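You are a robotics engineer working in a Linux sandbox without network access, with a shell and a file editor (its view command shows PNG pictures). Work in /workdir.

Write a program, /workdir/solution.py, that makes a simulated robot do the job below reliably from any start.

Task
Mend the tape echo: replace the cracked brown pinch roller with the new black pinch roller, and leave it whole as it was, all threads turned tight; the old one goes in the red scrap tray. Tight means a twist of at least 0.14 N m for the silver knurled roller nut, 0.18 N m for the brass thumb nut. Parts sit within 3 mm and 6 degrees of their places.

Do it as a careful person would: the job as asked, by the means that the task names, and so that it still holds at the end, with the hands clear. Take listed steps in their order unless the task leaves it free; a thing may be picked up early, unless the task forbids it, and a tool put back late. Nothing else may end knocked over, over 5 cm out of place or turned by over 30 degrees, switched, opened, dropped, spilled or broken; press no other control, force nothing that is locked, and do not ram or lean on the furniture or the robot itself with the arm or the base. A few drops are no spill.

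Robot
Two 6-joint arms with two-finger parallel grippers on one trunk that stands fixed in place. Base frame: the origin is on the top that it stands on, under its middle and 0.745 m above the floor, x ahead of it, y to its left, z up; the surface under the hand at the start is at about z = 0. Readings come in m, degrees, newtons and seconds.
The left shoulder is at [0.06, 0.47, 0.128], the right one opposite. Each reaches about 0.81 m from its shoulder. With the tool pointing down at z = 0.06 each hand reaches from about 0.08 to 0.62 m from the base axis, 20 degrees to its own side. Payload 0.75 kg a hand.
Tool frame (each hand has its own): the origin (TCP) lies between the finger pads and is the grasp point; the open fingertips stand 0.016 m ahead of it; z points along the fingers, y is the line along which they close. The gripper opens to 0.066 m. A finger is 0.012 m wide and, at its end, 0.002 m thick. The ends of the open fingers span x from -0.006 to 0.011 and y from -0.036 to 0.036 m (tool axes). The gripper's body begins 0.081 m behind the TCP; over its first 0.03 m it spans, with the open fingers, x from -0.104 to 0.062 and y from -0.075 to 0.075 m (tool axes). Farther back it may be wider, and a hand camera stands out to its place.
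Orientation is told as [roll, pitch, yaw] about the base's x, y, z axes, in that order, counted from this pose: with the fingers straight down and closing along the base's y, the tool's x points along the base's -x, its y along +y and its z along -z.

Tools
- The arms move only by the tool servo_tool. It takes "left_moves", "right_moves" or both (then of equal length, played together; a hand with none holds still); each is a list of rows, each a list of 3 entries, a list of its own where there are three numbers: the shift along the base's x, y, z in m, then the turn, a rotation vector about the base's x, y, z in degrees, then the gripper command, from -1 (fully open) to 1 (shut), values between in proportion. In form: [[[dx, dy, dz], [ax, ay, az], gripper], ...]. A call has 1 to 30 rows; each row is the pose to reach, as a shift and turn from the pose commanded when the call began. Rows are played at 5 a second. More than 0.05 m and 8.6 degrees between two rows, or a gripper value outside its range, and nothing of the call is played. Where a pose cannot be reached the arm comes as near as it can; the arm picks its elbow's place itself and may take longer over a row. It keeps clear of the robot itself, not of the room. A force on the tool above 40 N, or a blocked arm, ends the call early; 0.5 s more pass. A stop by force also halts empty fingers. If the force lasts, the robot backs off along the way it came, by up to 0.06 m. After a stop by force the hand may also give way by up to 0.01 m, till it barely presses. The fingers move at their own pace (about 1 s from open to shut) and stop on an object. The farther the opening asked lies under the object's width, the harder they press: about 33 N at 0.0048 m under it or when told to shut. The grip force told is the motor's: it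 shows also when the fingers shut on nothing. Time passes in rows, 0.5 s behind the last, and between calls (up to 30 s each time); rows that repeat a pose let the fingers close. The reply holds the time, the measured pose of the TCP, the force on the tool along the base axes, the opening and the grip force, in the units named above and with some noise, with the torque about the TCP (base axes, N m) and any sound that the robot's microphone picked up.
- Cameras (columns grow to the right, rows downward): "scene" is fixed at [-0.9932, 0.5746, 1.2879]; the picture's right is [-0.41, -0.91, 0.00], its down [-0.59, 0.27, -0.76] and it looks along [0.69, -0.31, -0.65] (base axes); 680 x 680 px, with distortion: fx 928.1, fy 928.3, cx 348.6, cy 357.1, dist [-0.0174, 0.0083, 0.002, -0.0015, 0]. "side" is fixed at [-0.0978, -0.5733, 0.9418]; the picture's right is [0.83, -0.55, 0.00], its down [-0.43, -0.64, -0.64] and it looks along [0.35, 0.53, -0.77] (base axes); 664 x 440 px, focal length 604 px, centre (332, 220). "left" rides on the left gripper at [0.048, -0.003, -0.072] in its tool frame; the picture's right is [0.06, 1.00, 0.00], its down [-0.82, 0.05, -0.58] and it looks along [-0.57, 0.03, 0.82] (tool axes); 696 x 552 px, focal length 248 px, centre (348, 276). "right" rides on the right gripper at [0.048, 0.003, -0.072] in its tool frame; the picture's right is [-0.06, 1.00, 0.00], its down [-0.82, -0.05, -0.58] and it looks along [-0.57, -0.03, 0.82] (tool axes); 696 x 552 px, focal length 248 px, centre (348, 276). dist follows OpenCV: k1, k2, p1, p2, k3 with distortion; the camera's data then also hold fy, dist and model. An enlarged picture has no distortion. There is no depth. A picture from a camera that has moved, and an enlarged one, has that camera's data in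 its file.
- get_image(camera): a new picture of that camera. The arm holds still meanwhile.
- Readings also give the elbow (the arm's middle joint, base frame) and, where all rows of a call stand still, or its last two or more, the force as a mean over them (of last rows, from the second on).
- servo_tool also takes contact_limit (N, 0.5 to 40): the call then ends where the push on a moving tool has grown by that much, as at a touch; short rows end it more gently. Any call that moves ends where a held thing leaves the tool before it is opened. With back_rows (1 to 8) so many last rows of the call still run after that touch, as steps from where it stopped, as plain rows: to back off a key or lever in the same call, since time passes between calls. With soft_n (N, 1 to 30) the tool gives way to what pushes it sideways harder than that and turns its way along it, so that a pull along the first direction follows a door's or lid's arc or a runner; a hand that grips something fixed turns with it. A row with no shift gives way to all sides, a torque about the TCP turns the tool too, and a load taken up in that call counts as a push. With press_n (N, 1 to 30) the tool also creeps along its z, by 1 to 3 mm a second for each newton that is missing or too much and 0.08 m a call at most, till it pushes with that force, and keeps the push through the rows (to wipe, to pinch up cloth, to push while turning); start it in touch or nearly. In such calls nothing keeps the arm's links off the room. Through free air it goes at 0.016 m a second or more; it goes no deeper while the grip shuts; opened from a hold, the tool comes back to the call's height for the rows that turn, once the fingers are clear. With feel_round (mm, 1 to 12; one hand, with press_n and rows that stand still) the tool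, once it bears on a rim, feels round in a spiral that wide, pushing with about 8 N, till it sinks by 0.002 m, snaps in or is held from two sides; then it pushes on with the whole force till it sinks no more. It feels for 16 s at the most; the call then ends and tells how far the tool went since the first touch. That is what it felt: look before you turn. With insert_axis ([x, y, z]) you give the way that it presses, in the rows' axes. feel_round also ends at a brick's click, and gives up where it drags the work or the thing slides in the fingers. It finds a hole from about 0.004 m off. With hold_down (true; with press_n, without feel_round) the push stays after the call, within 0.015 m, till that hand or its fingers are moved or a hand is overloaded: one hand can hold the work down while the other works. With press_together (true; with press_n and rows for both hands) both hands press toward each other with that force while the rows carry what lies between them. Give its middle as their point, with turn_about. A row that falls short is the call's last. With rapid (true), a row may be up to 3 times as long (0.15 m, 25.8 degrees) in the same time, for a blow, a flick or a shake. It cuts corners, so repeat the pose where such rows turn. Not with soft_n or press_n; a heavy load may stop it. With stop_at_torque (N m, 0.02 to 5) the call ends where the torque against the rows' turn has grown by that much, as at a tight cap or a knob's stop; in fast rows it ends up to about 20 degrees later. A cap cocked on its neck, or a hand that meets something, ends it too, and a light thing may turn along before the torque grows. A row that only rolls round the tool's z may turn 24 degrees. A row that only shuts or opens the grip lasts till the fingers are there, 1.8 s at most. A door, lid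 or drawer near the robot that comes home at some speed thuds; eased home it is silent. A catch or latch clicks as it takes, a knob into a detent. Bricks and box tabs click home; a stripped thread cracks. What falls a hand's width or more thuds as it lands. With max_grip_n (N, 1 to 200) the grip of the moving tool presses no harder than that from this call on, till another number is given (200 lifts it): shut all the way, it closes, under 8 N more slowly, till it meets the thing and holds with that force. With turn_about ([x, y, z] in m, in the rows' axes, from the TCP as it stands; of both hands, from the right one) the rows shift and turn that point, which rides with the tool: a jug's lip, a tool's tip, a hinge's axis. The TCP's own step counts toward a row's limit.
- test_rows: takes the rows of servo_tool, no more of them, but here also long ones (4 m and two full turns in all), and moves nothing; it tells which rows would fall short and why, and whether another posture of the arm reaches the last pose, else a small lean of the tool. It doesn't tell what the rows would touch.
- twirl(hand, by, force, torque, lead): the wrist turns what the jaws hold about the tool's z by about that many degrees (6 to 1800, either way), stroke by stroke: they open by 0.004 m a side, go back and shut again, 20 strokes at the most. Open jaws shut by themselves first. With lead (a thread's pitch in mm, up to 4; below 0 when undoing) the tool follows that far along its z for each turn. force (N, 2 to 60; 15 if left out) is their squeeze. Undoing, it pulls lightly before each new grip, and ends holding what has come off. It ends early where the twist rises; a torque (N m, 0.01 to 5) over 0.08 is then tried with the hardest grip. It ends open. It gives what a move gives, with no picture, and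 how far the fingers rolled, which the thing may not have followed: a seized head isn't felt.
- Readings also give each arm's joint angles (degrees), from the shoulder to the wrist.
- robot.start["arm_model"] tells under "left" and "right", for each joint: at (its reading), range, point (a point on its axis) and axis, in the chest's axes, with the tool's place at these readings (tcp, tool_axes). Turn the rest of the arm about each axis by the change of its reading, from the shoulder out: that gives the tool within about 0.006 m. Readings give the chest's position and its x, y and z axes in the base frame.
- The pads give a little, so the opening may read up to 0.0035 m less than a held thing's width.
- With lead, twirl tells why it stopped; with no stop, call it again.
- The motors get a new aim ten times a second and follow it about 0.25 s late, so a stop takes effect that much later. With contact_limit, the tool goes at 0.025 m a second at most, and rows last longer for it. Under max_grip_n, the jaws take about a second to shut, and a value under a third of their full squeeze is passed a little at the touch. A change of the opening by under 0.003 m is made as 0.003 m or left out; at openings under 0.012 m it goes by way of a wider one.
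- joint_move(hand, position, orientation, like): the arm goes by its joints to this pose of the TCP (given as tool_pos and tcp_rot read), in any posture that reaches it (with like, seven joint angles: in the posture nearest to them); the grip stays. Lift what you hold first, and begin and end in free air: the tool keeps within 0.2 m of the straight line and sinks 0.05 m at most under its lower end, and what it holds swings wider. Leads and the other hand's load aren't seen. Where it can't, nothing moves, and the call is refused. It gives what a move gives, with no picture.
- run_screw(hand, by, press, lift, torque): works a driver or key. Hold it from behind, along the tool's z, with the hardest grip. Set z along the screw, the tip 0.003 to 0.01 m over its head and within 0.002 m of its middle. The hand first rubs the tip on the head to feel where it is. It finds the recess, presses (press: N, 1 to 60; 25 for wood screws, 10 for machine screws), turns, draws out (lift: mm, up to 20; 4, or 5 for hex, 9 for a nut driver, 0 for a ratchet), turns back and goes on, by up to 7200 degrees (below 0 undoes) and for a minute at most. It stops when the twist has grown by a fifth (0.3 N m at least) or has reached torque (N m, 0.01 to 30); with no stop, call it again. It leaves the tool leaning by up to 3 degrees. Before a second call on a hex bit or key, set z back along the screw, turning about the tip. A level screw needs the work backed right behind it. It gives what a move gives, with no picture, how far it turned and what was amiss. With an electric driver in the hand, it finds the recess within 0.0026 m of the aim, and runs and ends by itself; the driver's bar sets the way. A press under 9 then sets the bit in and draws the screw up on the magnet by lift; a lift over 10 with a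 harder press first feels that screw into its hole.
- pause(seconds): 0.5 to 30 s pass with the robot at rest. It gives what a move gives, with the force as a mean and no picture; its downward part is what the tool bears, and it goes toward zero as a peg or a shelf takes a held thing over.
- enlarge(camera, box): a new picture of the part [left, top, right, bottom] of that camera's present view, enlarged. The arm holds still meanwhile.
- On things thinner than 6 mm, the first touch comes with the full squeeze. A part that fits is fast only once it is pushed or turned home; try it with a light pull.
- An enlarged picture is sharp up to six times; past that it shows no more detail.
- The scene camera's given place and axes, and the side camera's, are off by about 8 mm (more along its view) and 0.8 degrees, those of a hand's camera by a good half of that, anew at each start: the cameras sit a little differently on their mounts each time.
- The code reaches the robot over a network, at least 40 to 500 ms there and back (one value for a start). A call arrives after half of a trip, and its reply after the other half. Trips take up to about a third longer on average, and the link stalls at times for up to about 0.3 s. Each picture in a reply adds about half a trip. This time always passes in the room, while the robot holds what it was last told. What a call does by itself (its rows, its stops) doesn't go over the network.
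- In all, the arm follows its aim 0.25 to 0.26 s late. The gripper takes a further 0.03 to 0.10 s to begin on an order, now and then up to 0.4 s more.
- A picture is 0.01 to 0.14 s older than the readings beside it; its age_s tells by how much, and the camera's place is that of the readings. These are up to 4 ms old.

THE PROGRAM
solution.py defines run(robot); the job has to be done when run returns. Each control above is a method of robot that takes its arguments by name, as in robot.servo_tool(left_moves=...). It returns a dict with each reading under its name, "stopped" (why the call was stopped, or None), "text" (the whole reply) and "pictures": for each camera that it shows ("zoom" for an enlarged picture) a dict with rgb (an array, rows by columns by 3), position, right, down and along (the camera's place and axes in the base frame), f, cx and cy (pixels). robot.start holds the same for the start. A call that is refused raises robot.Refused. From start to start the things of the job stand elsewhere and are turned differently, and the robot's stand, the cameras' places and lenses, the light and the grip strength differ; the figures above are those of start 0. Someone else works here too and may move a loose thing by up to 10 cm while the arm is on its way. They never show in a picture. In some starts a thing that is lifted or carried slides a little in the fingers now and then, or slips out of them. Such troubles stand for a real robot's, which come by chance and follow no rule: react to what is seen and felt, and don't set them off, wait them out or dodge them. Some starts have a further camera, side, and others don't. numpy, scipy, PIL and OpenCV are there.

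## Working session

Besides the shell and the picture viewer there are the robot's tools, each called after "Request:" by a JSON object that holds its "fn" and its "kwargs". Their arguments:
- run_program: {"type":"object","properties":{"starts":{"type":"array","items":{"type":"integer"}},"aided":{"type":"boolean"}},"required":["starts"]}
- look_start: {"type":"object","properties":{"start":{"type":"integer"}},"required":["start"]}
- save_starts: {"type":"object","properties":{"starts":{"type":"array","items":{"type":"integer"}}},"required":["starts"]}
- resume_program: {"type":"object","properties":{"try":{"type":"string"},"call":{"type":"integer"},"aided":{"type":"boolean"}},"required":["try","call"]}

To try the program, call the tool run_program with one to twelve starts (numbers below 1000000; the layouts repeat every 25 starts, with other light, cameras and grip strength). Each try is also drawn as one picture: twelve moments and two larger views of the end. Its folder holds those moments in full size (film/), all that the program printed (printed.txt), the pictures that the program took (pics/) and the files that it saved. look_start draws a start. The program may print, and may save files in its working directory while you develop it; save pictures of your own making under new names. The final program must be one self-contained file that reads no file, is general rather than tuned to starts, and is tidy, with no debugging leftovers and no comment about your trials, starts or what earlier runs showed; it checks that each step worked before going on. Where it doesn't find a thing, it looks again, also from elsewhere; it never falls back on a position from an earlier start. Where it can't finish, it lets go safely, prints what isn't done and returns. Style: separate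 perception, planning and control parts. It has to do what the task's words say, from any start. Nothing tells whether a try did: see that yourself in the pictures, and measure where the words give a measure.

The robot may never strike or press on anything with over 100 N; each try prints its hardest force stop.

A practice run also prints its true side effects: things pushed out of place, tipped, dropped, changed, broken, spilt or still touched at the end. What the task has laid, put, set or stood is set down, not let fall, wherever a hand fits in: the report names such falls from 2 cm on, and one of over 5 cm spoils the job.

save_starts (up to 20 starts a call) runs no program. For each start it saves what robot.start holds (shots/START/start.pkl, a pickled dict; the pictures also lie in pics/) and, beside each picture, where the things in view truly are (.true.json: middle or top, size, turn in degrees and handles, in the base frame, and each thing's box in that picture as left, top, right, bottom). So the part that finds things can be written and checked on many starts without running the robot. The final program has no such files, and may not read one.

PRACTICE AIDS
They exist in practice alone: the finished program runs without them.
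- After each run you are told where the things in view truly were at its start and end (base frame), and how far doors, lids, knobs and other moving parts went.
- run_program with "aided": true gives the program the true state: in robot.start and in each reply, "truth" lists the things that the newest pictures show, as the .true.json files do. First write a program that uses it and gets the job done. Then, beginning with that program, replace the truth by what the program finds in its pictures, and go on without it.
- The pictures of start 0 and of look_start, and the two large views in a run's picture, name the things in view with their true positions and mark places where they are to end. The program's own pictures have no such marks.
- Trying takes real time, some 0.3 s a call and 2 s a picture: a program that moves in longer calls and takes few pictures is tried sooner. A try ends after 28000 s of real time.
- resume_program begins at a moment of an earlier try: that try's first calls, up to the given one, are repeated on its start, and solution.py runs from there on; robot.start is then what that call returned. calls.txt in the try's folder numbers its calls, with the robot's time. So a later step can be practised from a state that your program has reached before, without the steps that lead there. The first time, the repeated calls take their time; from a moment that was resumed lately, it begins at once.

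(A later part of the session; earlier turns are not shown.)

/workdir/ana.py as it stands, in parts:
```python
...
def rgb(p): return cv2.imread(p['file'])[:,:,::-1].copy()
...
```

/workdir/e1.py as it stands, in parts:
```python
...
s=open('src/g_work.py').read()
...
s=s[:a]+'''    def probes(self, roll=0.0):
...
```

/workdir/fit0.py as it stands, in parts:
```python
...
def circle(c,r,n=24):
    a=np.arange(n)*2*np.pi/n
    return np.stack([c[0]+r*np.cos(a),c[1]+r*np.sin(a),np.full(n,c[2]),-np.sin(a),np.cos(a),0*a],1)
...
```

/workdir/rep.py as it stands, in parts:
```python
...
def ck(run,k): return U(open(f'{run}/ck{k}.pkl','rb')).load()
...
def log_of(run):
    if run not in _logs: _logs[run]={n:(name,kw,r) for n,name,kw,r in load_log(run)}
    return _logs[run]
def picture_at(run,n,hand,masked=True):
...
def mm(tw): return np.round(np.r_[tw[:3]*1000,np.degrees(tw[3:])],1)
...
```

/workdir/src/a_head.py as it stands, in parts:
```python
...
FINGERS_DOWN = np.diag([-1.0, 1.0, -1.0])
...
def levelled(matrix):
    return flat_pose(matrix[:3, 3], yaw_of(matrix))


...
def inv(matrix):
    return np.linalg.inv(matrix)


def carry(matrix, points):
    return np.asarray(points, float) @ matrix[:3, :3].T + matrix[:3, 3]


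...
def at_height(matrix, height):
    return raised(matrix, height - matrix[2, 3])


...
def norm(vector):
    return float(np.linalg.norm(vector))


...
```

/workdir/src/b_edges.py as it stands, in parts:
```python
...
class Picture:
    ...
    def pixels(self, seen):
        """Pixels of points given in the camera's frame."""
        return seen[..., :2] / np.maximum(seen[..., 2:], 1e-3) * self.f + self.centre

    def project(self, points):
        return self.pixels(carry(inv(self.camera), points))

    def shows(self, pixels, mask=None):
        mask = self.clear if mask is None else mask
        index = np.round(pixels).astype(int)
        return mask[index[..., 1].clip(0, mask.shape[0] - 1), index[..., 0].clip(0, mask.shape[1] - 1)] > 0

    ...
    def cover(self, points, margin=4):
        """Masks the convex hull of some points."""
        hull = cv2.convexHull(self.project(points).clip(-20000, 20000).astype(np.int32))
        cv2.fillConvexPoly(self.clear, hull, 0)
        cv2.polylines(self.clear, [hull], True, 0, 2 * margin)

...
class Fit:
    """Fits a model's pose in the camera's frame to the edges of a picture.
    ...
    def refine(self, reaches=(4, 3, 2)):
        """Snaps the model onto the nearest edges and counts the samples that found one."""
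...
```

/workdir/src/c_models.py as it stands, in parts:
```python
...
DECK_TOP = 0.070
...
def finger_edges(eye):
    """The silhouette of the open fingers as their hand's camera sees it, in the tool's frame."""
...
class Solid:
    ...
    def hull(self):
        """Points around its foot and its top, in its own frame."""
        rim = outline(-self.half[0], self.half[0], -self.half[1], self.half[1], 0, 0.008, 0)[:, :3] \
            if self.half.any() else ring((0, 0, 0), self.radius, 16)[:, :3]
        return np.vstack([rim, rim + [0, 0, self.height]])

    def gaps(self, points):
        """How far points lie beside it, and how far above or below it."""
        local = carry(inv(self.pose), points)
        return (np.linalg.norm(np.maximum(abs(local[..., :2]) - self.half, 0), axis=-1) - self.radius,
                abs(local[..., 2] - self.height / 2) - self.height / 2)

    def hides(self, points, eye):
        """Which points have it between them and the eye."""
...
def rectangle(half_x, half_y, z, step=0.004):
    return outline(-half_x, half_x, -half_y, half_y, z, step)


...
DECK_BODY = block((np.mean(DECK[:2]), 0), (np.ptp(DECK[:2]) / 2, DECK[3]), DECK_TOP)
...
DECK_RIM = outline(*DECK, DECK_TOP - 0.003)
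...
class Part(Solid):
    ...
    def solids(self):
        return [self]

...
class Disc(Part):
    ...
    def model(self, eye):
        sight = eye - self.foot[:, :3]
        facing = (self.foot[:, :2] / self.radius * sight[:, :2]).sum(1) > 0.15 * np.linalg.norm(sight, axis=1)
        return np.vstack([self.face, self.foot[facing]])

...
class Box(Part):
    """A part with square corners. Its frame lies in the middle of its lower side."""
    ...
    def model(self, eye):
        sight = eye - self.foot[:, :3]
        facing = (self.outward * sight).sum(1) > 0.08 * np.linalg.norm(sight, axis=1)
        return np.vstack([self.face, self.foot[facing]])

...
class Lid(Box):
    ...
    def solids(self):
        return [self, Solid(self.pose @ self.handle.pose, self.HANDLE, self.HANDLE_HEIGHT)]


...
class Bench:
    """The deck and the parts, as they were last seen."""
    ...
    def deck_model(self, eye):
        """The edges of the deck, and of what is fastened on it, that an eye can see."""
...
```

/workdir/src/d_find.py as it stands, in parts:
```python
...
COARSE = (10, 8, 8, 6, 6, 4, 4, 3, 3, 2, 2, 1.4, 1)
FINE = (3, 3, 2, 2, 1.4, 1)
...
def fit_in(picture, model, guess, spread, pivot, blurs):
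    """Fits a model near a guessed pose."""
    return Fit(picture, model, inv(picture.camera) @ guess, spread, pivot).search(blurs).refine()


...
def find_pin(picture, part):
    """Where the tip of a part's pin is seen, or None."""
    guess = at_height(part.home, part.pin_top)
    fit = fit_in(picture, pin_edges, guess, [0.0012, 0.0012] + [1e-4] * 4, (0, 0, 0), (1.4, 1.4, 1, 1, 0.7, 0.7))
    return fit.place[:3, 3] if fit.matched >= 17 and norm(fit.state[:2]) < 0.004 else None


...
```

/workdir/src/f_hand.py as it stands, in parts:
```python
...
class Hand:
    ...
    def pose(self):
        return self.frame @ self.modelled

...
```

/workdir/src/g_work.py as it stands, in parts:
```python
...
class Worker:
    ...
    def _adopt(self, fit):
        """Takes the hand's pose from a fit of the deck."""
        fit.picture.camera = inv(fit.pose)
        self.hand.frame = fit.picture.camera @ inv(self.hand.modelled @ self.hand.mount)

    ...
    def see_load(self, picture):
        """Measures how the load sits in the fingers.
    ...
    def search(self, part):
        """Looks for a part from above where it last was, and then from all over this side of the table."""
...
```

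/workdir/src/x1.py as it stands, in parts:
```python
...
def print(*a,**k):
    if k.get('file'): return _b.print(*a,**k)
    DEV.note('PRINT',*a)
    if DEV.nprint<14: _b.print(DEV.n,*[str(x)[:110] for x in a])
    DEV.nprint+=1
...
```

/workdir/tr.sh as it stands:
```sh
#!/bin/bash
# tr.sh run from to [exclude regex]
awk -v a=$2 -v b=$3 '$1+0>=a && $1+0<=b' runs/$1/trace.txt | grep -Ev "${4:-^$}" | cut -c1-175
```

```bash
cd /workdir && grep -n "=====" runs/027_start19/trace.txt | tail -3;  ./tr.sh 027_start19 860 1010 "settle|nudge|travel|advance"
```

```text
1015:753 1213s  ===== 15 fit the right brass thumb nut
1128:830 1346s  ===== 16 fit the left brass thumb nut
2619:1858 2658s  ===== 17 take the hands away
861 1392s   lower_to 132.5: load (1.3 76.2 137.4 y-150 l1.7)
864 1394s   fit_in left brass thumb nut [0.5 0.1 -0.0 -0.7 2.2 -0.0] m59 s0.92 d0.1
864 1394s   see_load held (0.4 0.2 16.3 y-0 l0.0)
864 1394s   fit_in deck [0.0 0.1 0.0 -0.0 0.0 0.0] m187 s0.96 d0.2
867 1398s   fit_in left brass thumb nut [0.0 -0.1 -0.0 -0.0 2.3 0.0] m58 s0.91 d0.1
867 1398s   see_load held (0.3 0.0 16.3 y-0 l0.0)
867 1398s   fit_in deck [-0.1 1.1 -0.4 -0.6 -0.0 -0.1] m174 s0.93 d0.2
873 1405s   fit_in left brass thumb nut [0.0 -0.0 0.0 0.1 2.2 -0.0] m60 s0.94 d0.1
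873 1405s   see_load held (0.3 0.0 16.3 y-0 l0.0)
873 1405s   fit_in deck [0.2 0.0 -0.1 -0.0 0.0 -0.0] m169 s0.90 d0.2
879 1412s   fit_in left brass thumb nut [-0.5 0.1 -0.0 -0.6 -1.4 -0.0] m59 s0.94 d0.1
879 1412s   see_load held (0.8 0.1 16.3 y-0 l0.0)
879 1412s   fit_in deck [-0.1 0.3 -0.2 -0.3 -0.1 -0.1] m168 s0.89 d0.2
885 1420s   fit_in left brass thumb nut [0.0 -0.0 -0.0 -0.4 -1.4 -0.0] m58 s0.92 d0.1
885 1420s   see_load held (0.8 0.1 16.4 y-0 l0.0)
885 1420s   fit_in deck [-0.1 0.1 0.0 0.1 0.0 0.1] m170 s0.90 d0.2
885 1420s   line_up 24 load (1.6 77.8 140.0 y-150 l0.9)
888 1424s   lower_to 132.5: load (2.5 77.8 137.9 y-150 l0.8)
891 1427s   fit_in left brass thumb nut [0.5 -0.0 -0.0 0.1 1.9 0.0] m58 s0.91 d0.1
891 1427s   see_load held (0.3 0.0 16.4 y-0 l0.0)
891 1427s   fit_in deck [0.1 0.7 -0.7 -0.3 0.1 -0.0] m167 s0.87 d0.3
897 1434s   fit_in left brass thumb nut [-0.5 0.1 -0.0 -0.6 -1.7 -0.0] m60 s0.97 d0.1
897 1434s   see_load held (0.8 0.1 16.4 y-0 l0.0)
897 1434s   fit_in deck [-0.1 0.3 1.6 -0.4 -0.0 -0.0] m157 s0.85 d0.2
903 1441s   fit_in left brass thumb nut [-0.0 -0.0 0.0 -0.5 -1.7 0.0] m63 s1.00 d0.1
903 1441s   see_load held (0.8 0.1 16.4 y-0 l0.0)
903 1441s   fit_in deck [0.1 0.3 -2.2 0.2 -0.1 -0.1] m170 s0.89 d0.2
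909 1449s   fit_in left brass thumb nut [0.0 0.1 0.0 -0.4 -1.8 0.0] m61 s0.97 d0.1
909 1449s   see_load held (0.8 0.1 16.4 y-0 l0.0)
909 1449s   fit_in deck [0.1 0.8 1.0 -0.6 0.1 -0.1] m162 s0.87 d0.2
909 1449s   line_up 21 load (3.2 77.5 138.9 y-150 l0.3)
912 1453s   lower_to 132.5: load (2.7 76.2 137.8 y-150 l0.3)
915 1456s   fit_in left brass thumb nut [0.5 -0.0 0.0 -0.1 1.9 -0.0] m53 s0.85 d0.1
915 1456s   see_load held (0.4 0.1 16.4 y-0 l0.0)
915 1456s   fit_in deck [-0.0 0.4 0.1 -0.1 0.0 -0.0] m171 s0.88 d0.3
920 1462s   fit_in left brass thumb nut [-0.5 -0.0 0.0 -0.5 -2.1 0.0] m62 s0.98 d0.1
920 1462s   see_load held (0.8 0.1 16.3 y-0 l0.0)
920 1462s   fit_in deck [0.2 0.2 -1.4 0.0 -0.1 0.0] m167 s0.87 d0.3
926 1469s   fit_in left brass thumb nut [-0.0 0.0 0.0 -0.3 -1.9 0.0] m59 s0.95 d0.1
926 1469s   see_load held (0.8 0.1 16.3 y-0 l0.0)
926 1469s   fit_in deck [-0.2 -0.0 -0.3 -0.1 0.0 -0.0] m163 s0.87 d0.2
926 1469s   line_up 14 load (0.6 78.0 139.9 y-150 l0.5)
928 1472s   lower_to 132.5: load (0.7 78.2 139.4 y-150 l0.5)
931 1475s   fit_in left brass thumb nut [-0.0 0.0 0.0 -0.5 -1.9 0.0] m58 s0.94 d0.1
931 1475s   see_load held (0.8 0.1 16.3 y-0 l0.0)
931 1475s   fit_in deck [-0.0 0.4 0.0 -0.1 0.0 -0.0] m166 s0.87 d0.3
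937 1482s   fit_in left brass thumb nut [-0.0 -0.0 0.0 -0.6 -2.4 0.0] m61 s0.97 d0.1
937 1482s   see_load held (0.9 0.1 16.3 y-0 l0.0)
937 1482s   fit_in deck [0.3 0.3 -0.3 -0.2 -0.0 -0.1] m167 s0.89 d0.2
942 1488s   fit_in left brass thumb nut [-0.0 0.0 0.0 -0.5 -2.4 0.0] m61 s0.97 d0.1
942 1488s   see_load held (0.9 0.1 16.3 y-0 l0.0)
942 1488s   fit_in deck [-0.3 0.3 1.7 -0.4 0.0 -0.0] m159 s0.86 d0.2
948 1496s   fit_in left brass thumb nut [-0.0 0.0 0.0 -0.2 -2.6 0.0] m61 s0.98 d0.1
948 1496s   see_load held (0.9 0.2 16.2 y-0 l0.0)
948 1496s   fit_in deck [0.0 0.8 0.1 -0.5 0.1 -0.1] m160 s0.86 d0.2
954 1503s   fit_in left brass thumb nut [-0.0 0.1 0.0 -0.6 -2.7 0.0] m57 s0.93 d0.1
954 1503s   see_load held (0.9 0.3 16.2 y-0 l0.0)
954 1503s   fit_in deck [-0.0 0.0 0.1 -0.0 0.0 0.1] m155 s0.84 d0.2
954 1503s   line_up 26 load (2.3 78.7 137.8 y-149 l0.7)
958 1509s   lower_to 132.5: load (2.4 78.9 137.5 y-150 l0.5)
961 1511s   fit_in left brass thumb nut [0.2 0.1 0.0 -2.1 -1.4 0.0] m56 s0.90 d0.2
961 1511s   see_load held (0.7 0.4 16.2 y-0 l0.0)
961 1511s   fit_in deck [0.0 -1.5 -0.4 0.8 -0.1 0.1] m174 s0.89 d0.3
967 1518s   fit_in left brass thumb nut [-0.1 -0.1 0.0 -1.5 -2.5 0.0] m55 s0.90 d0.2
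967 1518s   see_load held (0.9 0.3 16.2 y-0 l0.0)
967 1518s   fit_in deck [-0.0 -0.5 -0.4 0.4 -0.0 0.1] m167 s0.87 d0.2
973 1526s   fit_in left brass thumb nut [-0.1 -0.1 0.0 -0.9 -3.2 0.0] m56 s0.92 d0.1
973 1526s   see_load held (0.9 0.2 16.1 y-0 l0.0)
973 1526s   fit_in deck [0.0 0.4 1.1 -0.2 -0.0 -0.1] m167 s0.88 d0.2
976 1529s   fit_in left brass thumb nut [0.0 0.0 0.0 -1.0 -3.0 0.0] m55 s0.89 d0.2
976 1529s   see_load held (0.9 0.2 16.1 y-0 l0.0)
976 1529s   fit_in deck [-0.2 -0.1 -0.1 0.0 -0.0 0.1] m167 s0.88 d0.2
976 1529s   line_up 18 load (1.6 76.7 139.4 y-150 l0.5)
979 1533s   lower_to 132.5: load (2.1 77.5 137.4 y-150 l0.8)
982 1536s   fit_in left brass thumb nut [0.1 0.2 -0.0 -1.9 -2.1 0.0] m59 s0.95 d0.2
982 1536s   see_load held (0.9 0.4 16.1 y-0 l0.0)
982 1536s   fit_in deck [-0.0 0.7 -0.3 -0.3 0.1 -0.1] m175 s0.90 d0.3
988 1544s   fit_in left brass thumb nut [0.1 0.1 0.0 -1.9 -1.6 0.0] m56 s0.90 d0.2
988 1544s   see_load held (0.8 0.5 16.1 y-0 l0.0)
988 1544s   fit_in deck [0.4 -0.4 -0.9 0.2 -0.2 0.1] m165 s0.87 d0.2
994 1551s   fit_in left brass thumb nut [-0.2 -0.2 0.0 -1.3 -2.9 0.0] m54 s0.90 d0.1
994 1551s   see_load held (0.9 0.3 16.1 y-0 l0.0)
994 1551s   fit_in deck [0.0 0.7 0.7 -0.5 0.1 -0.1] m158 s0.84 d0.2
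1000 1558s   fit_in left brass thumb nut [0.1 0.1 0.0 -2.2 -1.6 0.0] m55 s0.89 d0.2
1000 1558s   see_load held (0.8 0.4 16.1 y-0 l0.0)
1000 1558s   fit_in deck [-0.0 0.4 -2.1 0.1 -0.1 0.0] m159 s0.86 d0.3
1006 1565s   fit_in left brass thumb nut [-0.2 -0.2 0.0 -1.0 -3.0 0.0] m57 s0.93 d0.1
1006 1565s   see_load held (1.0 0.2 16.1 y-0 l0.0)
1006 1565s   fit_in deck [0.3 -0.2 -0.1 -0.0 -0.1 -0.1] m163 s0.87 d0.2
1006 1565s   line_up 27 load (0.6 79.4 140.4 y-150 l0.4)
1009 1570s   lower_to 132.5: load (0.7 79.7 139.9 y-150 l0.5)
```

```bash
cd /workdir && ./tr.sh 027_start19 830 860 "settle|travel|advance"; ./tr.sh 027_start19 860 1860 | grep -E "sight_pin|lower_to|PRINT|stroke|comes_away|bear_down|_note|>" | sed -e 's/  */ /g' | cut -c1-90 | awk 'NR%1==0' | head -100
```

```text
830 1346s  grip r (2.0 -72.5 203.5 y-16 l0.7) F[2, 2, 1] Mz-0.02 w39.8 g0
830 1346s  CHECKPOINT 16
830 1346s  ===== 16 fit the left brass thumb nut
830 1346s  >reach_for left brass thumb nut
833 1350s   fit_in deck [0.7 0.6 0.7 -0.3 -0.2 -0.0] m116 s0.98 d0.5
833 1350s   fit_in left brass thumb nut [0.2 0.6 -0.0 0.4 0.1 0.0] m73 s0.92 d0.5
833 1350s   _note left brass thumb nut (-86.5 -62.2 70.0 y9 l0.0)
835 1352s   fit_in deck [-0.2 0.0 0.4 -0.1 -0.3 -0.1] m94 s1.00 d0.4
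835 1352s   fit_in left brass thumb nut [0.2 0.1 -0.1 -0.7 0.9 -0.0] m75 s0.93 d0.4
835 1352s   _note left brass thumb nut (-86.3 -62.1 70.0 y9 l0.0)
836 1353s   nudge [0.9 0.6 -1.0 0.2 -0.6 0.0] r (-87.0 -62.6 103.0 y19 l0.6) F[0, 0, 0] Mz0.01 w39.8 g0
837 1355s   nudge [0.6 -0.5 -1.0 -0.0 -0.6 0.0] r (-86.7 -61.5 103.0 y19 l0.6) F[0, 0, 1] Mz0.02 w39.8 g0
838 1356s   nudge [0.6 -0.4 -1.0 -0.0 -0.6 0.0] r (-86.7 -61.6 103.0 y19 l0.6) F[1, 1, 1] Mz-0.01 w39.8 g0
839 1358s   nudge [-0.7 0.5 -1.1 0.2 -0.2 0.2] r (-85.6 -62.5 103.1 y19 l0.3) F[0, -1, -1] Mz0.04 w39.8 g0
840 1359s   nudge [0.2 -1.0 -1.0 -0.2 -0.3 0.1] r (-86.4 -61.1 103.0 y19 l0.3) F[0, 0, 0] Mz-0.02 w39.8 g0
843 1363s  grip r (-86.0 -62.1 86.3 y19 l0.3) F[0, -1, 0] Mz0.01 w25.7 g33
846 1366s  fit_in left brass thumb nut [-0.1 0.1 0.0 -0.8 1.0 -0.0] m49 s0.78 d0.2
846 1366s  see_load held (0.3 0.2 16.3 y-0 l0.0)
846 1366s  fit_in deck [-0.5 -0.1 -0.1 0.1 -0.5 0.0] m90 s1.00 d0.5
846 1366s  >start_thread left brass thumb nut
850 1378s   fit_in left brass thumb nut [-0.0 -0.0 -0.0 -0.1 2.3 -0.0] m52 s0.81 d0.1
850 1378s   see_load held (0.3 0.1 16.3 y-0 l0.0)
850 1378s   fit_in deck [0.1 -1.2 0.2 0.9 0.6 0.1] m137 s1.00 d0.2
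850 1378s   fit_in deck [1.8 1.8 -0.0 0.0 -0.0 0.0] m20 s1.00 d0.2
850 1378s   sight_pin (1.8 77.8 125.0 y-0 l0.0)
852 1380s   fit_in left brass thumb nut [-0.0 0.1 -0.0 -0.5 2.2 -0.0] m57 s0.90 d0.1
852 1380s   see_load held (0.4 0.2 16.3 y-0 l0.0)
852 1380s   fit_in deck [0.2 2.9 -1.0 -1.3 -0.1 -0.2] m192 s0.99 d0.2
854 1383s   nudge [-0.3 0.6 0.7 0.2 -0.3 0.1] r (1.8 77.2 155.6 y-150 l0.3) F[1, 1, 0] Mz0.00 w25.7 g33
855 1384s   nudge [0.1 -1.1 1.2 -0.2 -0.4 0.1] r (1.4 78.8 155.2 y-150 l0.4) F[2, 5, 1] Mz0.02 w25.7 g33
856 1386s   nudge [0.3 0.2 -0.0 -0.4 -0.2 0.1] r (1.2 77.4 156.3 y-150 l0.5) F[2, 4, 1] Mz0.00 w25.7 g33
857 1387s   nudge [-0.2 -1.2 0.2 -0.7 -0.1 0.1] r (1.7 78.7 156.1 y-150 l0.7) F[3, 6, 1] Mz0.00 w25.7 g33
858 1387s   fit_in left brass thumb nut [-0.5 -0.1 -0.0 -0.1 -1.1 -0.0] m60 s0.95 d0.1
858 1387s   see_load held (0.9 0.1 16.3 y-0 l0.0)
858 1387s   fit_in deck [0.3 1.6 -0.9 -0.9 -0.1 -0.2] m180 s0.97 d0.2
858 1387s   line_up 8 load (2.1 78.0 140.7 y-150 l1.6)
861 1392s lower_to 132.5: load (1.3 76.2 137.4 y-150 l1.7)
888 1424s lower_to 132.5: load (2.5 77.8 137.9 y-150 l0.8)
912 1453s lower_to 132.5: load (2.7 76.2 137.8 y-150 l0.3)
928 1472s lower_to 132.5: load (0.7 78.2 139.4 y-150 l0.5)
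958 1509s lower_to 132.5: load (2.4 78.9 137.5 y-150 l0.5)
979 1533s lower_to 132.5: load (2.1 77.5 137.4 y-150 l0.8)
1009 1570s lower_to 132.5: load (0.7 79.7 139.9 y-150 l0.5)
1025 1589s lower_to 132.5: load (2.3 76.3 137.2 y-150 l0.7)
1036 1602s lower_to 132.5: load (4.7 78.0 137.3 y-150 l0.1)
1057 1627s lower_to 132.5: load (4.7 78.6 137.2 y-150 l0.4)
1073 1646s lower_to 132.5: load (2.8 79.8 137.9 y-150 l0.6)
1104 1684s lower_to 132.5: load (0.5 80.0 137.2 y-150 l0.4)
1116 1698s lower_to 132.5: load (0.1 80.5 139.6 y-150 l0.6)
1138 1724s lower_to 132.5: load (-0.5 77.3 138.9 y-150 l0.8)
1165 1757s lower_to 132.5: load (-0.5 75.9 138.6 y-150 l0.6)
1191 1788s lower_to 132.5: load (1.5 76.0 137.1 y-151 l0.7)
1207 1807s lower_to 132.5: load (2.6 73.6 136.1 y-150 l1.2)
1232 1838s lower_to 132.5: load (4.8 77.8 136.6 y-150 l0.7)
1232 1838s PRINT Setback: the left brass thumb nut does not go on
1235 1840s >start_thread left brass thumb nut
1237 1842s sight_pin (1.8 77.8 125.0 y-0 l0.0)
1265 1877s lower_to 132.5: load (2.8 77.3 136.5 y-150 l0.2)
1295 1913s lower_to 132.5: load (1.7 77.9 139.5 y-150 l0.8)
1309 1930s lower_to 132.5: load (2.7 76.7 137.1 y-150 l1.2)
1337 1964s lower_to 132.5: load (1.0 77.2 138.8 y-150 l0.1)
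1363 1994s lower_to 132.5: load (2.1 77.7 137.2 y-150 l0.4)
1389 2025s PRINT Setback: the left brass thumb nut has tipped in the fingers
1392 2028s >put (-85.0 -60.0 70.0 y-0 l0.0)
1401 2046s lower_to 69.5: load (-85.8 -58.7 72.6 y0 l0.9)
1404 2050s _note left brass thumb nut (-85.9 -56.0 70.0 y0 l0.0)
1404 2050s >reach_for left brass thumb nut
1406 2052s _note left brass thumb nut (-85.8 -55.9 70.0 y0 l0.0)
1408 2054s _note left brass thumb nut (-85.7 -56.3 70.0 y0 l0.0)
1417 2067s >start_thread left brass thumb nut
1421 2079s sight_pin (1.3 77.4 125.0 y-0 l0.0)
1450 2115s lower_to 132.5: load (2.3 76.1 137.8 y-150 l0.6)
1461 2128s lower_to 132.5: load (1.7 77.2 138.1 y-150 l0.7)
1491 2164s lower_to 132.5: load (2.9 77.0 138.2 y-150 l0.5)
1515 2194s lower_to 132.5: load (-0.0 77.3 139.0 y-150 l0.6)
1545 2230s lower_to 132.5: load (2.3 77.9 136.6 y-150 l0.2)
1571 2261s lower_to 132.5: load (1.2 76.3 138.6 y-150 l0.4)
1601 2297s lower_to 132.5: load (-0.1 76.9 139.0 y-150 l1.0)
1614 2313s lower_to 132.5: load (1.4 74.8 140.2 y-150 l0.7)
1642 2347s lower_to 132.5: load (3.6 76.2 136.3 y-150 l0.3)
1672 2383s lower_to 132.5: load (3.8 78.3 136.8 y-150 l1.0)
1703 2421s lower_to 132.5: load (3.4 80.3 138.4 y-150 l0.7)
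1731 2455s lower_to 132.5: load (0.6 79.4 139.2 y-150 l0.3)
1758 2487s PRINT Setback: the left brass thumb nut has tipped in the fingers
1761 2490s >put (-85.0 -60.0 70.0 y-0 l0.0)
1771 2510s lower_to 69.5: load (-85.8 -60.2 69.4 y1 l0.5)
1774 2513s _note left brass thumb nut (-86.4 -59.5 70.0 y1 l0.0)
1774 2513s >reach_for left brass thumb nut
1776 2516s _note left brass thumb nut (-86.6 -59.5 70.0 y1 l0.0)
1780 2520s _note left brass thumb nut (-86.3 -59.6 70.0 y1 l0.0)
1783 2525s >start_thread left brass thumb nut
1787 2537s sight_pin (1.1 75.3 125.0 y-0 l0.0)
1805 2559s lower_to 132.5: load (1.2 75.2 133.3 y-150 l0.6)
1806 2561s bear_down r (1.3 75.4 149.2 y-150 l0.8) F[0, 1, 1] Mz0.00 w26.8 g33
1807 2564s stroke 0.845 False
1810 2568s comes_away False r (0.9 75.9 146.6 y-94 l1.0) F[-2, -3, -4] Mz-0.05 w25.7 g33
1810 2568s >screw_down left brass thumb nut
1817 2579s bear_down r (0.9 75.7 147.9 y-126 l0.5) F[1, 4, 9] Mz-0.04 w26.3 g19
1818 2583s stroke 0.914 False
1824 2592s bear_down r (0.2 75.5 149.2 y-126 l0.1) F[0, 2, 7] Mz-0.04 w26.8 g19
1825 2596s stroke 0.913 False
1830 2607s stroke 0.913 False
1837 2621s stroke 0.915 False
1844 2637s stroke 0.914 False
1848 2648s <servo_tool> STOP stopped in row 24 (right hand): the torque grew by the amount
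1848 2648s stroke 0.714 True
1848 2648s >tighten left brass thumb nut
1857 2656s _note left brass thumb nut (0.7 77.0 125.0 y0 l0.0)
```

```bash
cd /workdir && cat > t62.py <<'E'
from rep import *
run='runs/027_start19'
job=ck(run,16)[1]; w=job.right; h=w.hand
nut=job.bench.thumb_nuts[0]; nut.pose=None
h.load=nut; h.held=pose((0.0003,0.0002,0.0163),FINGERS_DOWN)
ims=[]
for n in (850,852,858,1787):
    p=picture_at(run,n,h,True)
    w.see_load(p)
    for i in range(2):
        fit=fit_in(p,job.bench.deck_model,np.eye(4),[0.002]*3+[0.012]*3,h.position,FINE); w._adopt(fit); print(n,mm(fit.state),fit.matched,round(fit.share,2),np.round(h.position*1e3,1))
    print('pin',find_pin(p,nut))
    S=1.5
    im=cv2.resize(p.rgb[:,:,::-1].copy(),None,fx=S,fy=S,interpolation=cv2.INTER_CUBIC)
    e=job.bench.deck_model(p.camera[:3,3]); px=p.project(e[:,:3])
    for q in px[p.shows(px)]: cv2.circle(im,tuple(np.round((q+.5)*S-.5).astype(int)),1,(0,255,0),-1)
    cv2.putText(im,str(n),(5,20),0,.7,(0,255,255),2); ims.append(im[:650])
cv2.imwrite('v1.png',np.vstack([np.hstack(ims[i:i+2]) for i in range(0,len(ims),2)]))
E
python3 t62.py
```

```text
850 [-0.8 -0.4  1.7  0.6 -0.4  0.1] 137 1.0 [-15.9  65.5 171.9]
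850 [-0. -0.  0.  0. -0.  0.] 137 1.0 [-15.9  65.6 171.9]
pin [0.0018 0.0778 0.1375]
852 [ 0.2  2.9 -1.  -1.3 -0.1 -0.2] 192 0.99 [  3.   76.  164.8]
852 [ 0.   0.1 -0.  -0.  -0.  -0. ] 191 0.99 [  3.   75.9 164.8]
pin None
858 [ 0.3  1.5 -0.9 -0.8 -0.1 -0.2] 180 0.97 [  1.4  77.1 157. ]
858 [-0.  0.  0. -0.  0. -0.] 179 0.96 [  1.4  77.1 157. ]
pin None
1787 [-0.1 -1.8 -0.   0.9  0.1  0.1] 135 0.91 [-12.6  61.8 172.3]
1787 [ 0. -0. -0.  0.  0.  0.] 134 0.91 [-12.6  61.8 172.3]
pin [0.0011 0.0753 0.1375]
```

View /workdir/v1.png

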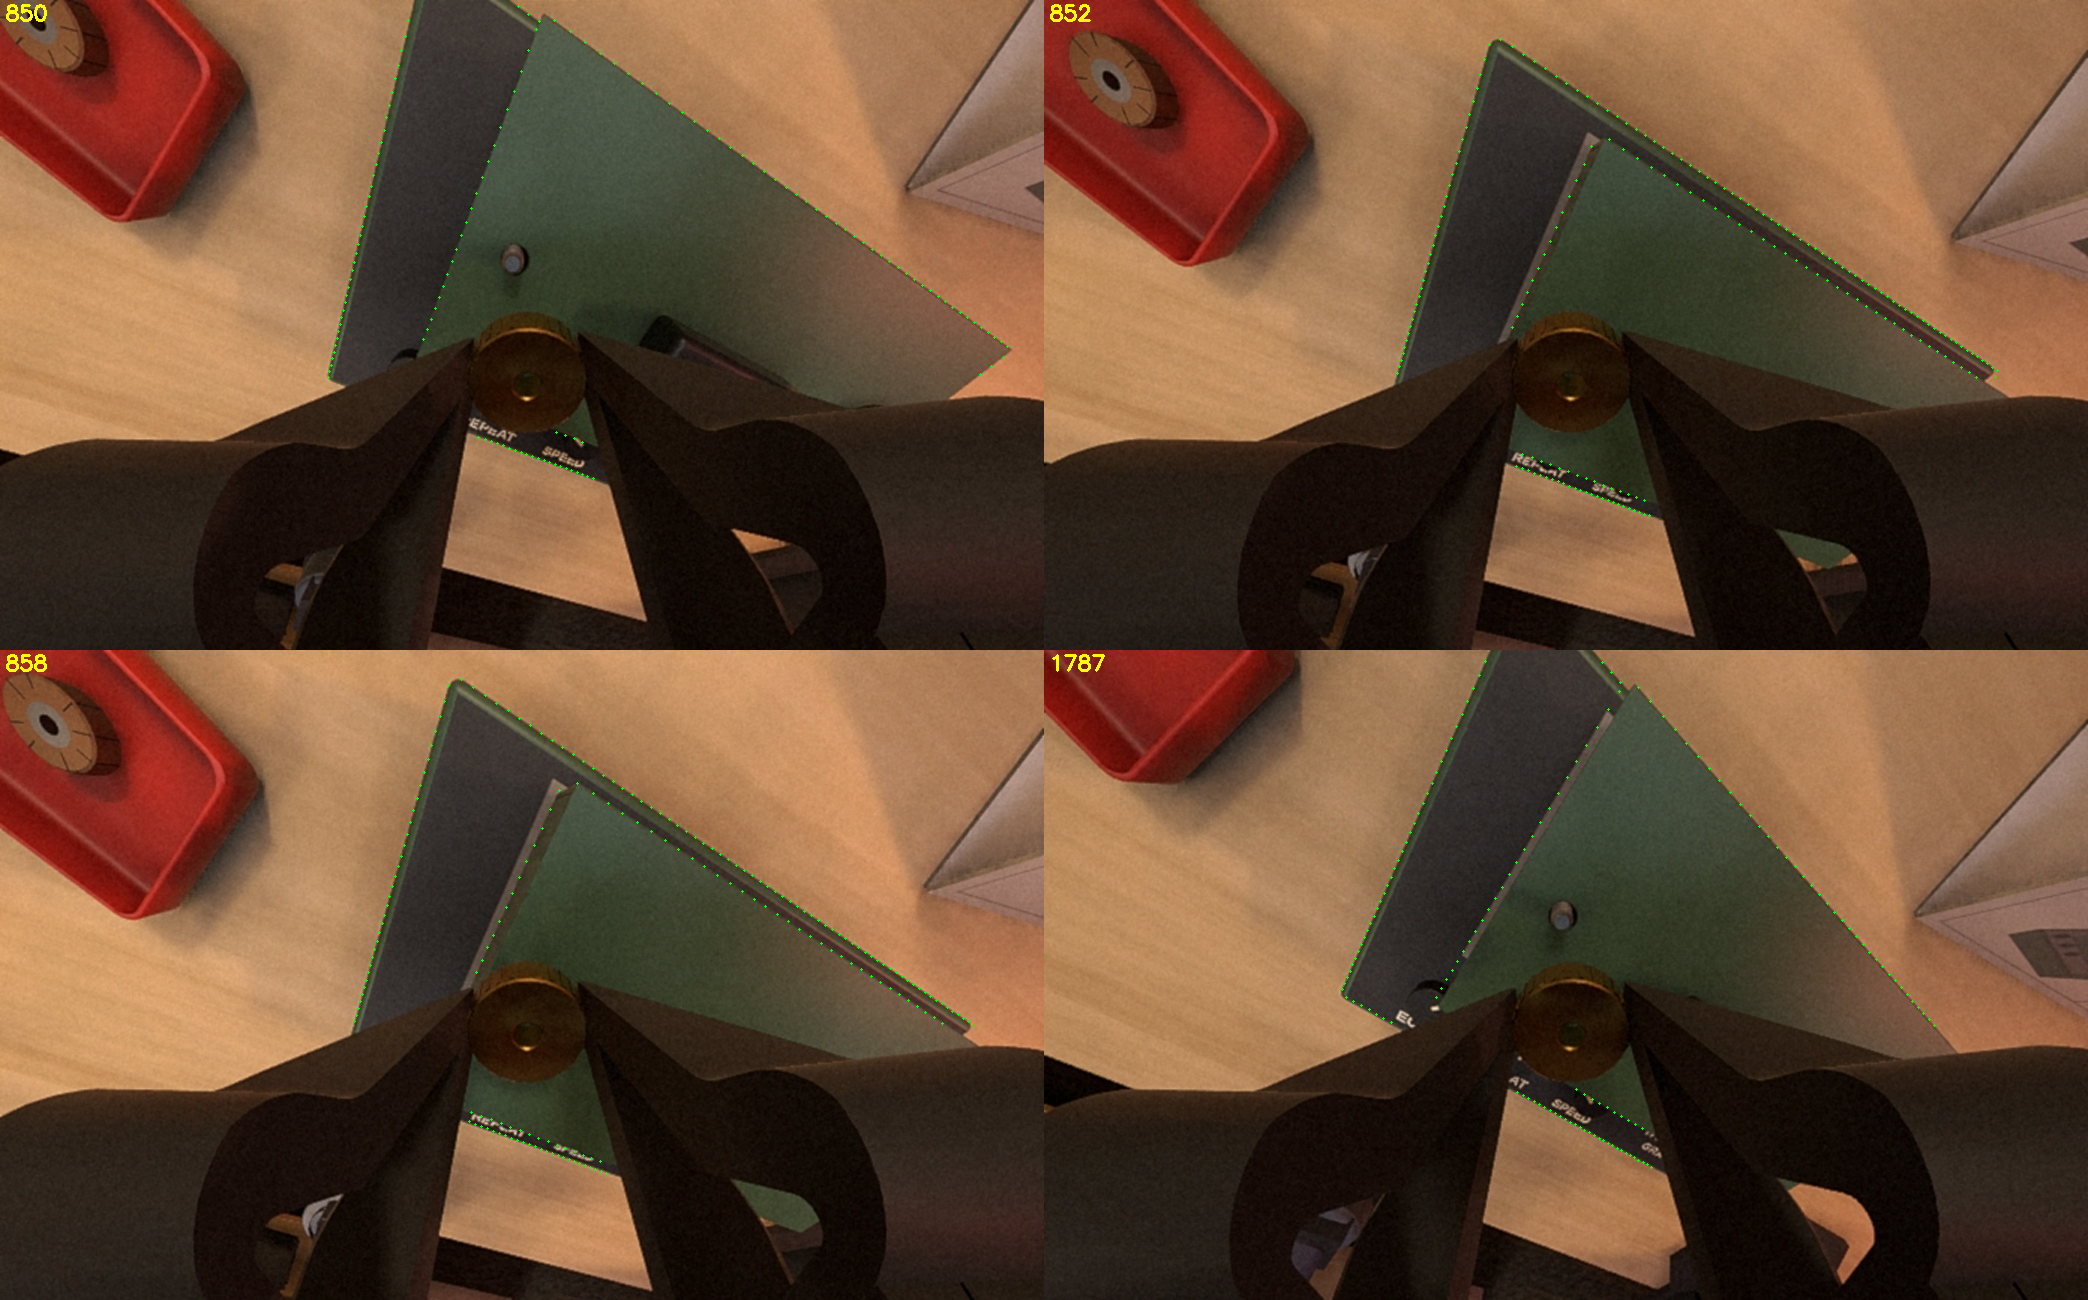

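```bash
cd /workdir && cat > t63.py <<'E'
from rep import *
import re, sys
from multiprocessing import Pool
runs=['027_start%d'%s for s in (7,8,11,13,15,17,19,25)]+['023_start%d'%s for s in (12,16,4)]
def marks(run):
    return {int(m[2]):int(m[1]) for m in re.finditer(r'^(\d+) \S+ +===== (\d+)',open('runs/%s/trace.txt'%run).read(),re.M)}
base_model=Bench.deck_model
def model_v1(self,eye,foot=True,drop=0):
    lid=self.lid; at=at_height(levelled(lid.pose),DECK_TOP)
    e=Box.model(lid,carry(inv(at),eye)) if foot else lid.face
    e=np.vstack([rectangle(*lid.half,lid.height),e[len(lid.face):]])
    edges=np.vstack([DECK_RIM,rectangle(0.0524,0.0954,DECK_TOP),np.hstack([carry(at,e[:,:3]),e[:,3:]])])
    for part in self.parts:
        if part.pose is not None:
            for solid in part.solids(): edges=edges[~solid.hides(edges[:,:3],eye)]
    return edges
def model_v3(self,eye):
    e=base_model(self,eye); top=e[:,2]>0.12
    out=np.cross(e[:,3:],[0,0,1.]); s=eye-e[:,:3]
    g=(out*s).sum(1)/s[:,2]
    return e[~(top&(g>-0.12)&(g<0.25))]
base_refine=Fit.refine
def work(a):
    run,var=a
    Bench.deck_model={'0':base_model,'1':model_v1,'2':lambda s,e:model_v1(s,e,False),'3':model_v3}[var[0]]
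    Fit.refine=(lambda s:base_refine(s,(2.5,2,1.5))) if 'r' in var else base_refine
    rot=0.005 if 't' in var else 0.012
    M=marks(run); L=log_of('runs/'+run); out=[]; pins=[]
    if 17 not in M: return out,pins
    for k in (15,16):
        job=ck('runs/'+run,k)[1]; nut=job.bench.thumb_nuts[16-k]; nut.pose=None
        prev=None
        for n in range(M[k]+1,min(M[k+1],M[k]+200)):
            name,kw,r=L[n]
            if name!='get_image': continue
            w=job.right if kw['camera']=='right' else job.left; h=w.hand
            if not hasattr(h.arm,'senses'):
                if h.side=='left': continue
                h.arm.senses=np.ones(6)
            p=picture_at('runs/'+run,n,h,True)
            near=norm((h.position-nut.home[:3,3])[:2])<0.03
            if DECK_BODY.gaps(h.position)[0]>0.06: continue
            holding=abs(h.opening-nut.width)<0.003
            if near: p.cover(carry(h.pose@pose((0,0,0.018),FINGERS_DOWN),nut.hull()) if holding else carry(nut.home,nut.hull()))
            close=prev is not None and norm(h.position-prev)<0.04
            fit=fit_in(p,job.bench.deck_model,np.eye(4),[0.002]*3+[rot if close else 0.012]*3,h.position,FINE)
            if fit.share>0.6: w._adopt(fit)
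            if near and close and holding: out.append((run,n,*mm(fit.state),fit.share))
            if near and holding and 0.012<norm((h.position-nut.home[:3,3])[:2]):
                t=find_pin(p,nut)
                if t is not None: pins.append((run,n,*(1e3*(t-nut.home[:3,3])[:2])))
            prev=h.position
    return out,pins
import __main__
for var in sys.argv[1:]:
    t=time.time()
    res=[work((r,var)) for r in runs]
    o=np.array([x[2:] for r in res for x in r[0]]); p=np.array([x[2:] for r in res for x in r[1]])
    d=np.linalg.norm(o[:,:2],axis=1)
    print(var,len(o),'xy rms %.2f p95 %.2f max %.2f >1.2: %d | z rms %.2f | tilt rms %.2f share %.2f min %.2f'%(np.sqrt((d**2).mean()),np.percentile(d,95),d.max(),(d>1.2).sum(),o[:,2].std(),o[:,3:5].std(),o[:,6].mean(),o[:,6].min()),'pins',len(p),np.round(p.mean(0),2),np.round(p.std(0),2),np.round(abs(p).max(0),1),'%.0fs'%(time.time()-t),flush=True)
E
(OMP_NUM_THREADS=1 python3 t63.py 0 1 1r 1t > o1.txt 2>&1 &  OMP_NUM_THREADS=1 python3 t63.py 2 3 0t 3t > o2.txt 2>&1; wait); cat o1.txt o2.txt
```

```text
0 160 xy rms 1.10 p95 2.41 max 4.81 >1.2: 37 | z rms 0.76 | tilt rms 0.41 share 0.91 min 0.71 pins 20 [0.03 0.3 ] [0.86 1.06] [1.8 1.8] 78s
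1 160 xy rms 1.01 p95 2.42 max 3.40 >1.2: 29 | z rms 0.82 | tilt rms 0.39 share 0.89 min 0.71 pins 20 [0.05 0.31] [0.85 1.06] [1.9 1.8] 84s
1r 160 xy rms 0.92 p95 2.12 max 3.50 >1.2: 25 | z rms 0.77 | tilt rms 0.35 share 0.90 min 0.72 pins 19 [0.06 0.23] [0.88 1.03] [1.9 1.7] 84s
1t 160 xy rms 0.51 p95 1.12 max 2.15 >1.2: 6 | z rms 0.60 | tilt rms 0.19 share 0.91 min 0.76 pins 20 [0.   0.31] [0.84 1.06] [1.9 1.8] 85s
2 160 xy rms 1.05 p95 2.42 max 3.30 >1.2: 32 | z rms 0.73 | tilt rms 0.41 share 0.91 min 0.72 pins 20 [0.  0.3] [0.85 1.05] [1.9 1.8] 82s
3 160 xy rms 1.15 p95 2.32 max 3.90 >1.2: 44 | z rms 0.92 | tilt rms 0.43 share 0.96 min 0.76 pins 20 [0.03 0.03] [0.76 0.96] [1.5 2. ] 74s
0t 160 xy rms 0.57 p95 1.22 max 2.12 >1.2: 10 | z rms 0.52 | tilt rms 0.21 share 0.92 min 0.74 pins 20 [0.03 0.31] [0.83 1.07] [1.8 1.8] 78s
3t 160 xy rms 0.71 p95 1.62 max 2.33 >1.2: 17 | z rms 0.69 | tilt rms 0.23 share 0.96 min 0.77 pins 20 [0.04 0.04] [0.76 0.99] [1.5 2. ] 74s
```

```bash
cd /workdir && ./tr.sh 027_start25 38 62 "settle|nudge"; echo; ./tr.sh 027_start17 326 345 "settle|nudge"; cat > t62.py <<'E'
from rep import *
run='runs/027_start10'
job=ck(run,1)[1]; h=job.left.hand
ims=[]
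for n in (3,7,11):
    p=picture_at(run,n,h,False)
    fit = Fit(p, finger_edges, inv(h.told_mount),[0.005, 0.004, 0.006, 0.006, 0.006, 0.006], h.told_mount[:3, 3]).search(COARSE[1:]).refine()
    print(n,mm(fit.state),fit.share,fit.matched,h.opening)
    im=p.rgb[:,:,::-1].copy()
    for q in p.pixels(carry(fit.pose,finger_edges(0)[:,:3])): cv2.circle(im,tuple(np.round(q).astype(int)),1,(0,255,0),-1)
    cv2.putText(im,str(n),(5,20),0,.7,(0,255,255),2); ims.append(im)
run='runs/027_start25'
job=ck(run,3)[1]; h=job.right.hand
L=log_of(run)
for n in [n for n in range(40,60) if L[n][0]=='get_image'][:3]:
    h=job.right.hand if L[n][1]['camera']=='right' else job.left.hand
    p=picture_at(run,n,h,False)
    im=p.rgb[:,:,::-1].copy()
    e=job.bench.deck_model(p.camera[:3,3])
    for q in p.project(e[:,:3]): cv2.circle(im,tuple(np.round(q).astype(int)),1,(0,255,0),-1)
    cv2.putText(im,str(n),(5,20),0,.7,(0,255,255),2); ims.append(im)
cv2.imwrite('v1.png',np.vstack([np.hstack(ims[i:i+3]) for i in range(0,len(ims),3)]))
E
python3 t62.py
```

```text
39 86s  travel 2 (9.2 254.9 290.0 y15 l14.5) miss 0.9
40 86s  fit_in scrap tray [-0.9 -6.9 3.9 10.8 -2.9 -4.3] m89 s0.87 d1.0
40 86s  _note scrap tray (-113.4 322.6 0.0 y26 l0.0)
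41 90s  travel 1 (51.2 182.3 320.5 y14 l18.6) miss 3.6
43 91s  grip r (211.2 -385.9 305.8 y14 l0.8) F[0, 0, 0] Mz-0.03 w66.0 g0
43 91s  CHECKPOINT 3
43 91s  ===== 3 take off the left brass thumb nut
43 91s  >unscrew left brass thumb nut
43 91s   >reach_for left brass thumb nut
45 100s    travel 2 (0.0 76.0 193.0 y160 l0.0) miss 13.8
46 100s    fit_in deck [-0.8 1.9 -0.7 -0.5 0.8 0.1] m99 s0.38 d0.9
46 100s    fit_in deck [0.5 -3.4 28.6 7.1 1.5 0.3] m110 s0.45 d1.0
46 100s  PRINT Setback: the tape echo is not where it was
50 110s  fit_in deck [0.9 28.0 -2.9 -10.4 -2.3 0.2] m155 s1.00 d0.2
50 110s  fit_in deck [-2.7 10.9 -10.8 -0.9 2.7 6.4] m99 s0.58 d0.8
50 110s  fit_in deck [12.3 -11.3 -10.0 6.0 0.8 -0.4] m79 s0.49 d1.0
50 110s  fit_in deck [-1.6 -9.2 4.0 -10.5 -2.3 0.2] m155 s1.00 d0.2
50 110s  fit_in deck [6.1 -9.8 9.8 5.5 -2.9 -3.6] m82 s0.38 d0.4
50 110s  fit_in deck [-16.0 5.9 -1.8 2.8 -11.8 3.5] m74 s0.28 d0.5
52 118s  fit_in deck [-19.5 -1.6 -10.3 0.7 5.3 2.9] m75 s0.46 d1.3
52 118s  fit_in deck [-14.2 1.1 -6.4 2.7 4.0 -0.1] m76 s0.47 d1.4
52 118s  fit_in deck [-14.4 -1.5 -8.9 -2.9 8.7 -0.6] m76 s0.49 d1.3
52 118s  fit_in deck [10.8 -29.0 -16.0 10.5 7.0 0.6] m115 s0.71 d0.2
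52 118s  fit_in deck [-1.2 -18.5 -4.7 4.9 -3.3 -2.4] m58 s0.46 d0.6
52 118s  fit_in deck [-2.2 16.1 1.1 -0.3 4.0 4.8] m67 s0.41 d1.9
55 130s  fit_in deck [-1.2 -9.9 4.6 -10.8 -2.4 0.3] m244 s0.99 d0.2
55 130s  fit_in deck [6.2 0.2 -3.8 10.3 8.8 0.9] m172 s0.58 d0.3
55 130s  fit_in deck [-5.5 7.7 3.5 7.8 8.3 2.4] m119 s0.43 d0.4
55 130s  fit_in deck [-2.2 -5.8 -9.8 -0.5 -3.2 0.1] m123 s0.65 d0.4
55 130s  fit_in deck [0.9 17.4 -10.2 2.0 10.9 1.0] m155 s0.52 d0.4
55 130s  fit_in deck [-39.7 8.6 -20.7 8.7 9.8 2.3] m134 s0.43 d0.5
55 130s  >unscrew left brass thumb nut
55 130s   >reach_for left brass thumb nut
56 137s    travel 1 (0.0 76.0 193.0 y160 l0.0) miss 3.1
57 137s    fit_in deck [-0.2 -0.3 -0.5 -0.4 0.1 0.1] m212 s0.97 d0.2
57 137s    fit_in left brass thumb nut [0.4 -0.1 0.1 0.1 2.0 0.0] m68 s0.88 d0.5
57 137s    _note left brass thumb nut (0.4 75.9 125.0 y-0 l0.0)
60 141s    fit_in deck [-0.7 -0.1 1.3 0.1 -0.3 -0.1] m168 s0.92 d0.2
60 141s    fit_in left brass thumb nut [0.1 0.3 -1.3 0.6 2.0 0.0] m72 s0.89 d0.3
60 141s    _note left brass thumb nut (0.5 76.2 125.0 y-0 l0.0)

326 710s   grip l (72.3 333.6 21.7 y-56 l0.5) F[0, -1, 1] Mz-0.02 w44.4 g0
328 712s   fit_in old roller [-0.4 0.6 -0.3 -2.3 -0.1 -0.0] m89 s0.90 d0.5
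328 712s   _note old roller (73.0 334.9 2.9 y-56 l0.0)
329 714s  grip r (77.5 -286.5 301.7 y-4 l0.3) F[1, 0, 0] Mz0.00 w43.6 g0
329 714s  CHECKPOINT 10
329 714s  ===== 10 fit the new roller
330 718s  travel 1 (104.3 593.7 289.1 y-3 l2.4) miss 1.2
330 718s  >reach_for new roller
331 721s   travel 1 (57.5 -231.8 63.8 y20 l14.7) miss 0.2
332 721s   fit_in new roller [-1.9 -0.2 5.3 -0.2 -3.0 -0.0] m36 s0.38 d0.7
332 721s   fit_in new roller [-2.3 -0.3 5.4 -1.2 1.0 -0.0] m38 s0.40 d0.8
332 721s  PRINT Setback: the new roller is not where it was
333 724s  >search new roller
334 727s   travel 1 (107.6 -224.4 223.8 y15 l8.5) miss 1.1
336 727s   fit_in new roller [1.4 0.9 3.0 -1.3 23.8 0.0] m100 s0.96 d0.5
336 727s   _note new roller (67.3 -227.9 8.2 y0 l23.8)
336 727s  >reach_for new roller
337 731s   travel 1 (94.7 -226.4 70.4 y19 l23.8) miss 0.7
338 731s   fit_in new roller [-0.8 -0.6 -0.6 0.1 -0.2 0.0] m94 s0.98 d0.4
338 731s   _note new roller (66.4 -228.5 8.0 y0 l23.6)
340 734s   fit_in new roller [-0.1 -0.1 0.3 -0.2 -0.0 -0.0] m97 s0.98 d0.3
340 734s   _note new roller (66.4 -228.6 8.3 y0 l23.6)
343 741s   advance 3 of 17.9 left 0.1 r (74.2 -228.3 24.6 y19 l23.7) F[0, 0, 0] Mz-0.03 w43.6 g0
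345 744s  grip r (73.5 -227.8 25.0 y19 l23.9) F[1, 0, 0] Mz-0.02 w29.7 g22
3 [ 0.3  3.6 -9.5  0.2  0.2  0.1] 0.6836734693877551 67 0.0659
7 [ 0.3  3.4 -9.3  0.2  0.1  0. ] 0.673469387755102 66 0.0659
11 [ 0.4  3.  -8.9  0.2  0.1 -0.3] 0.7040816326530612 69 0.0659
```

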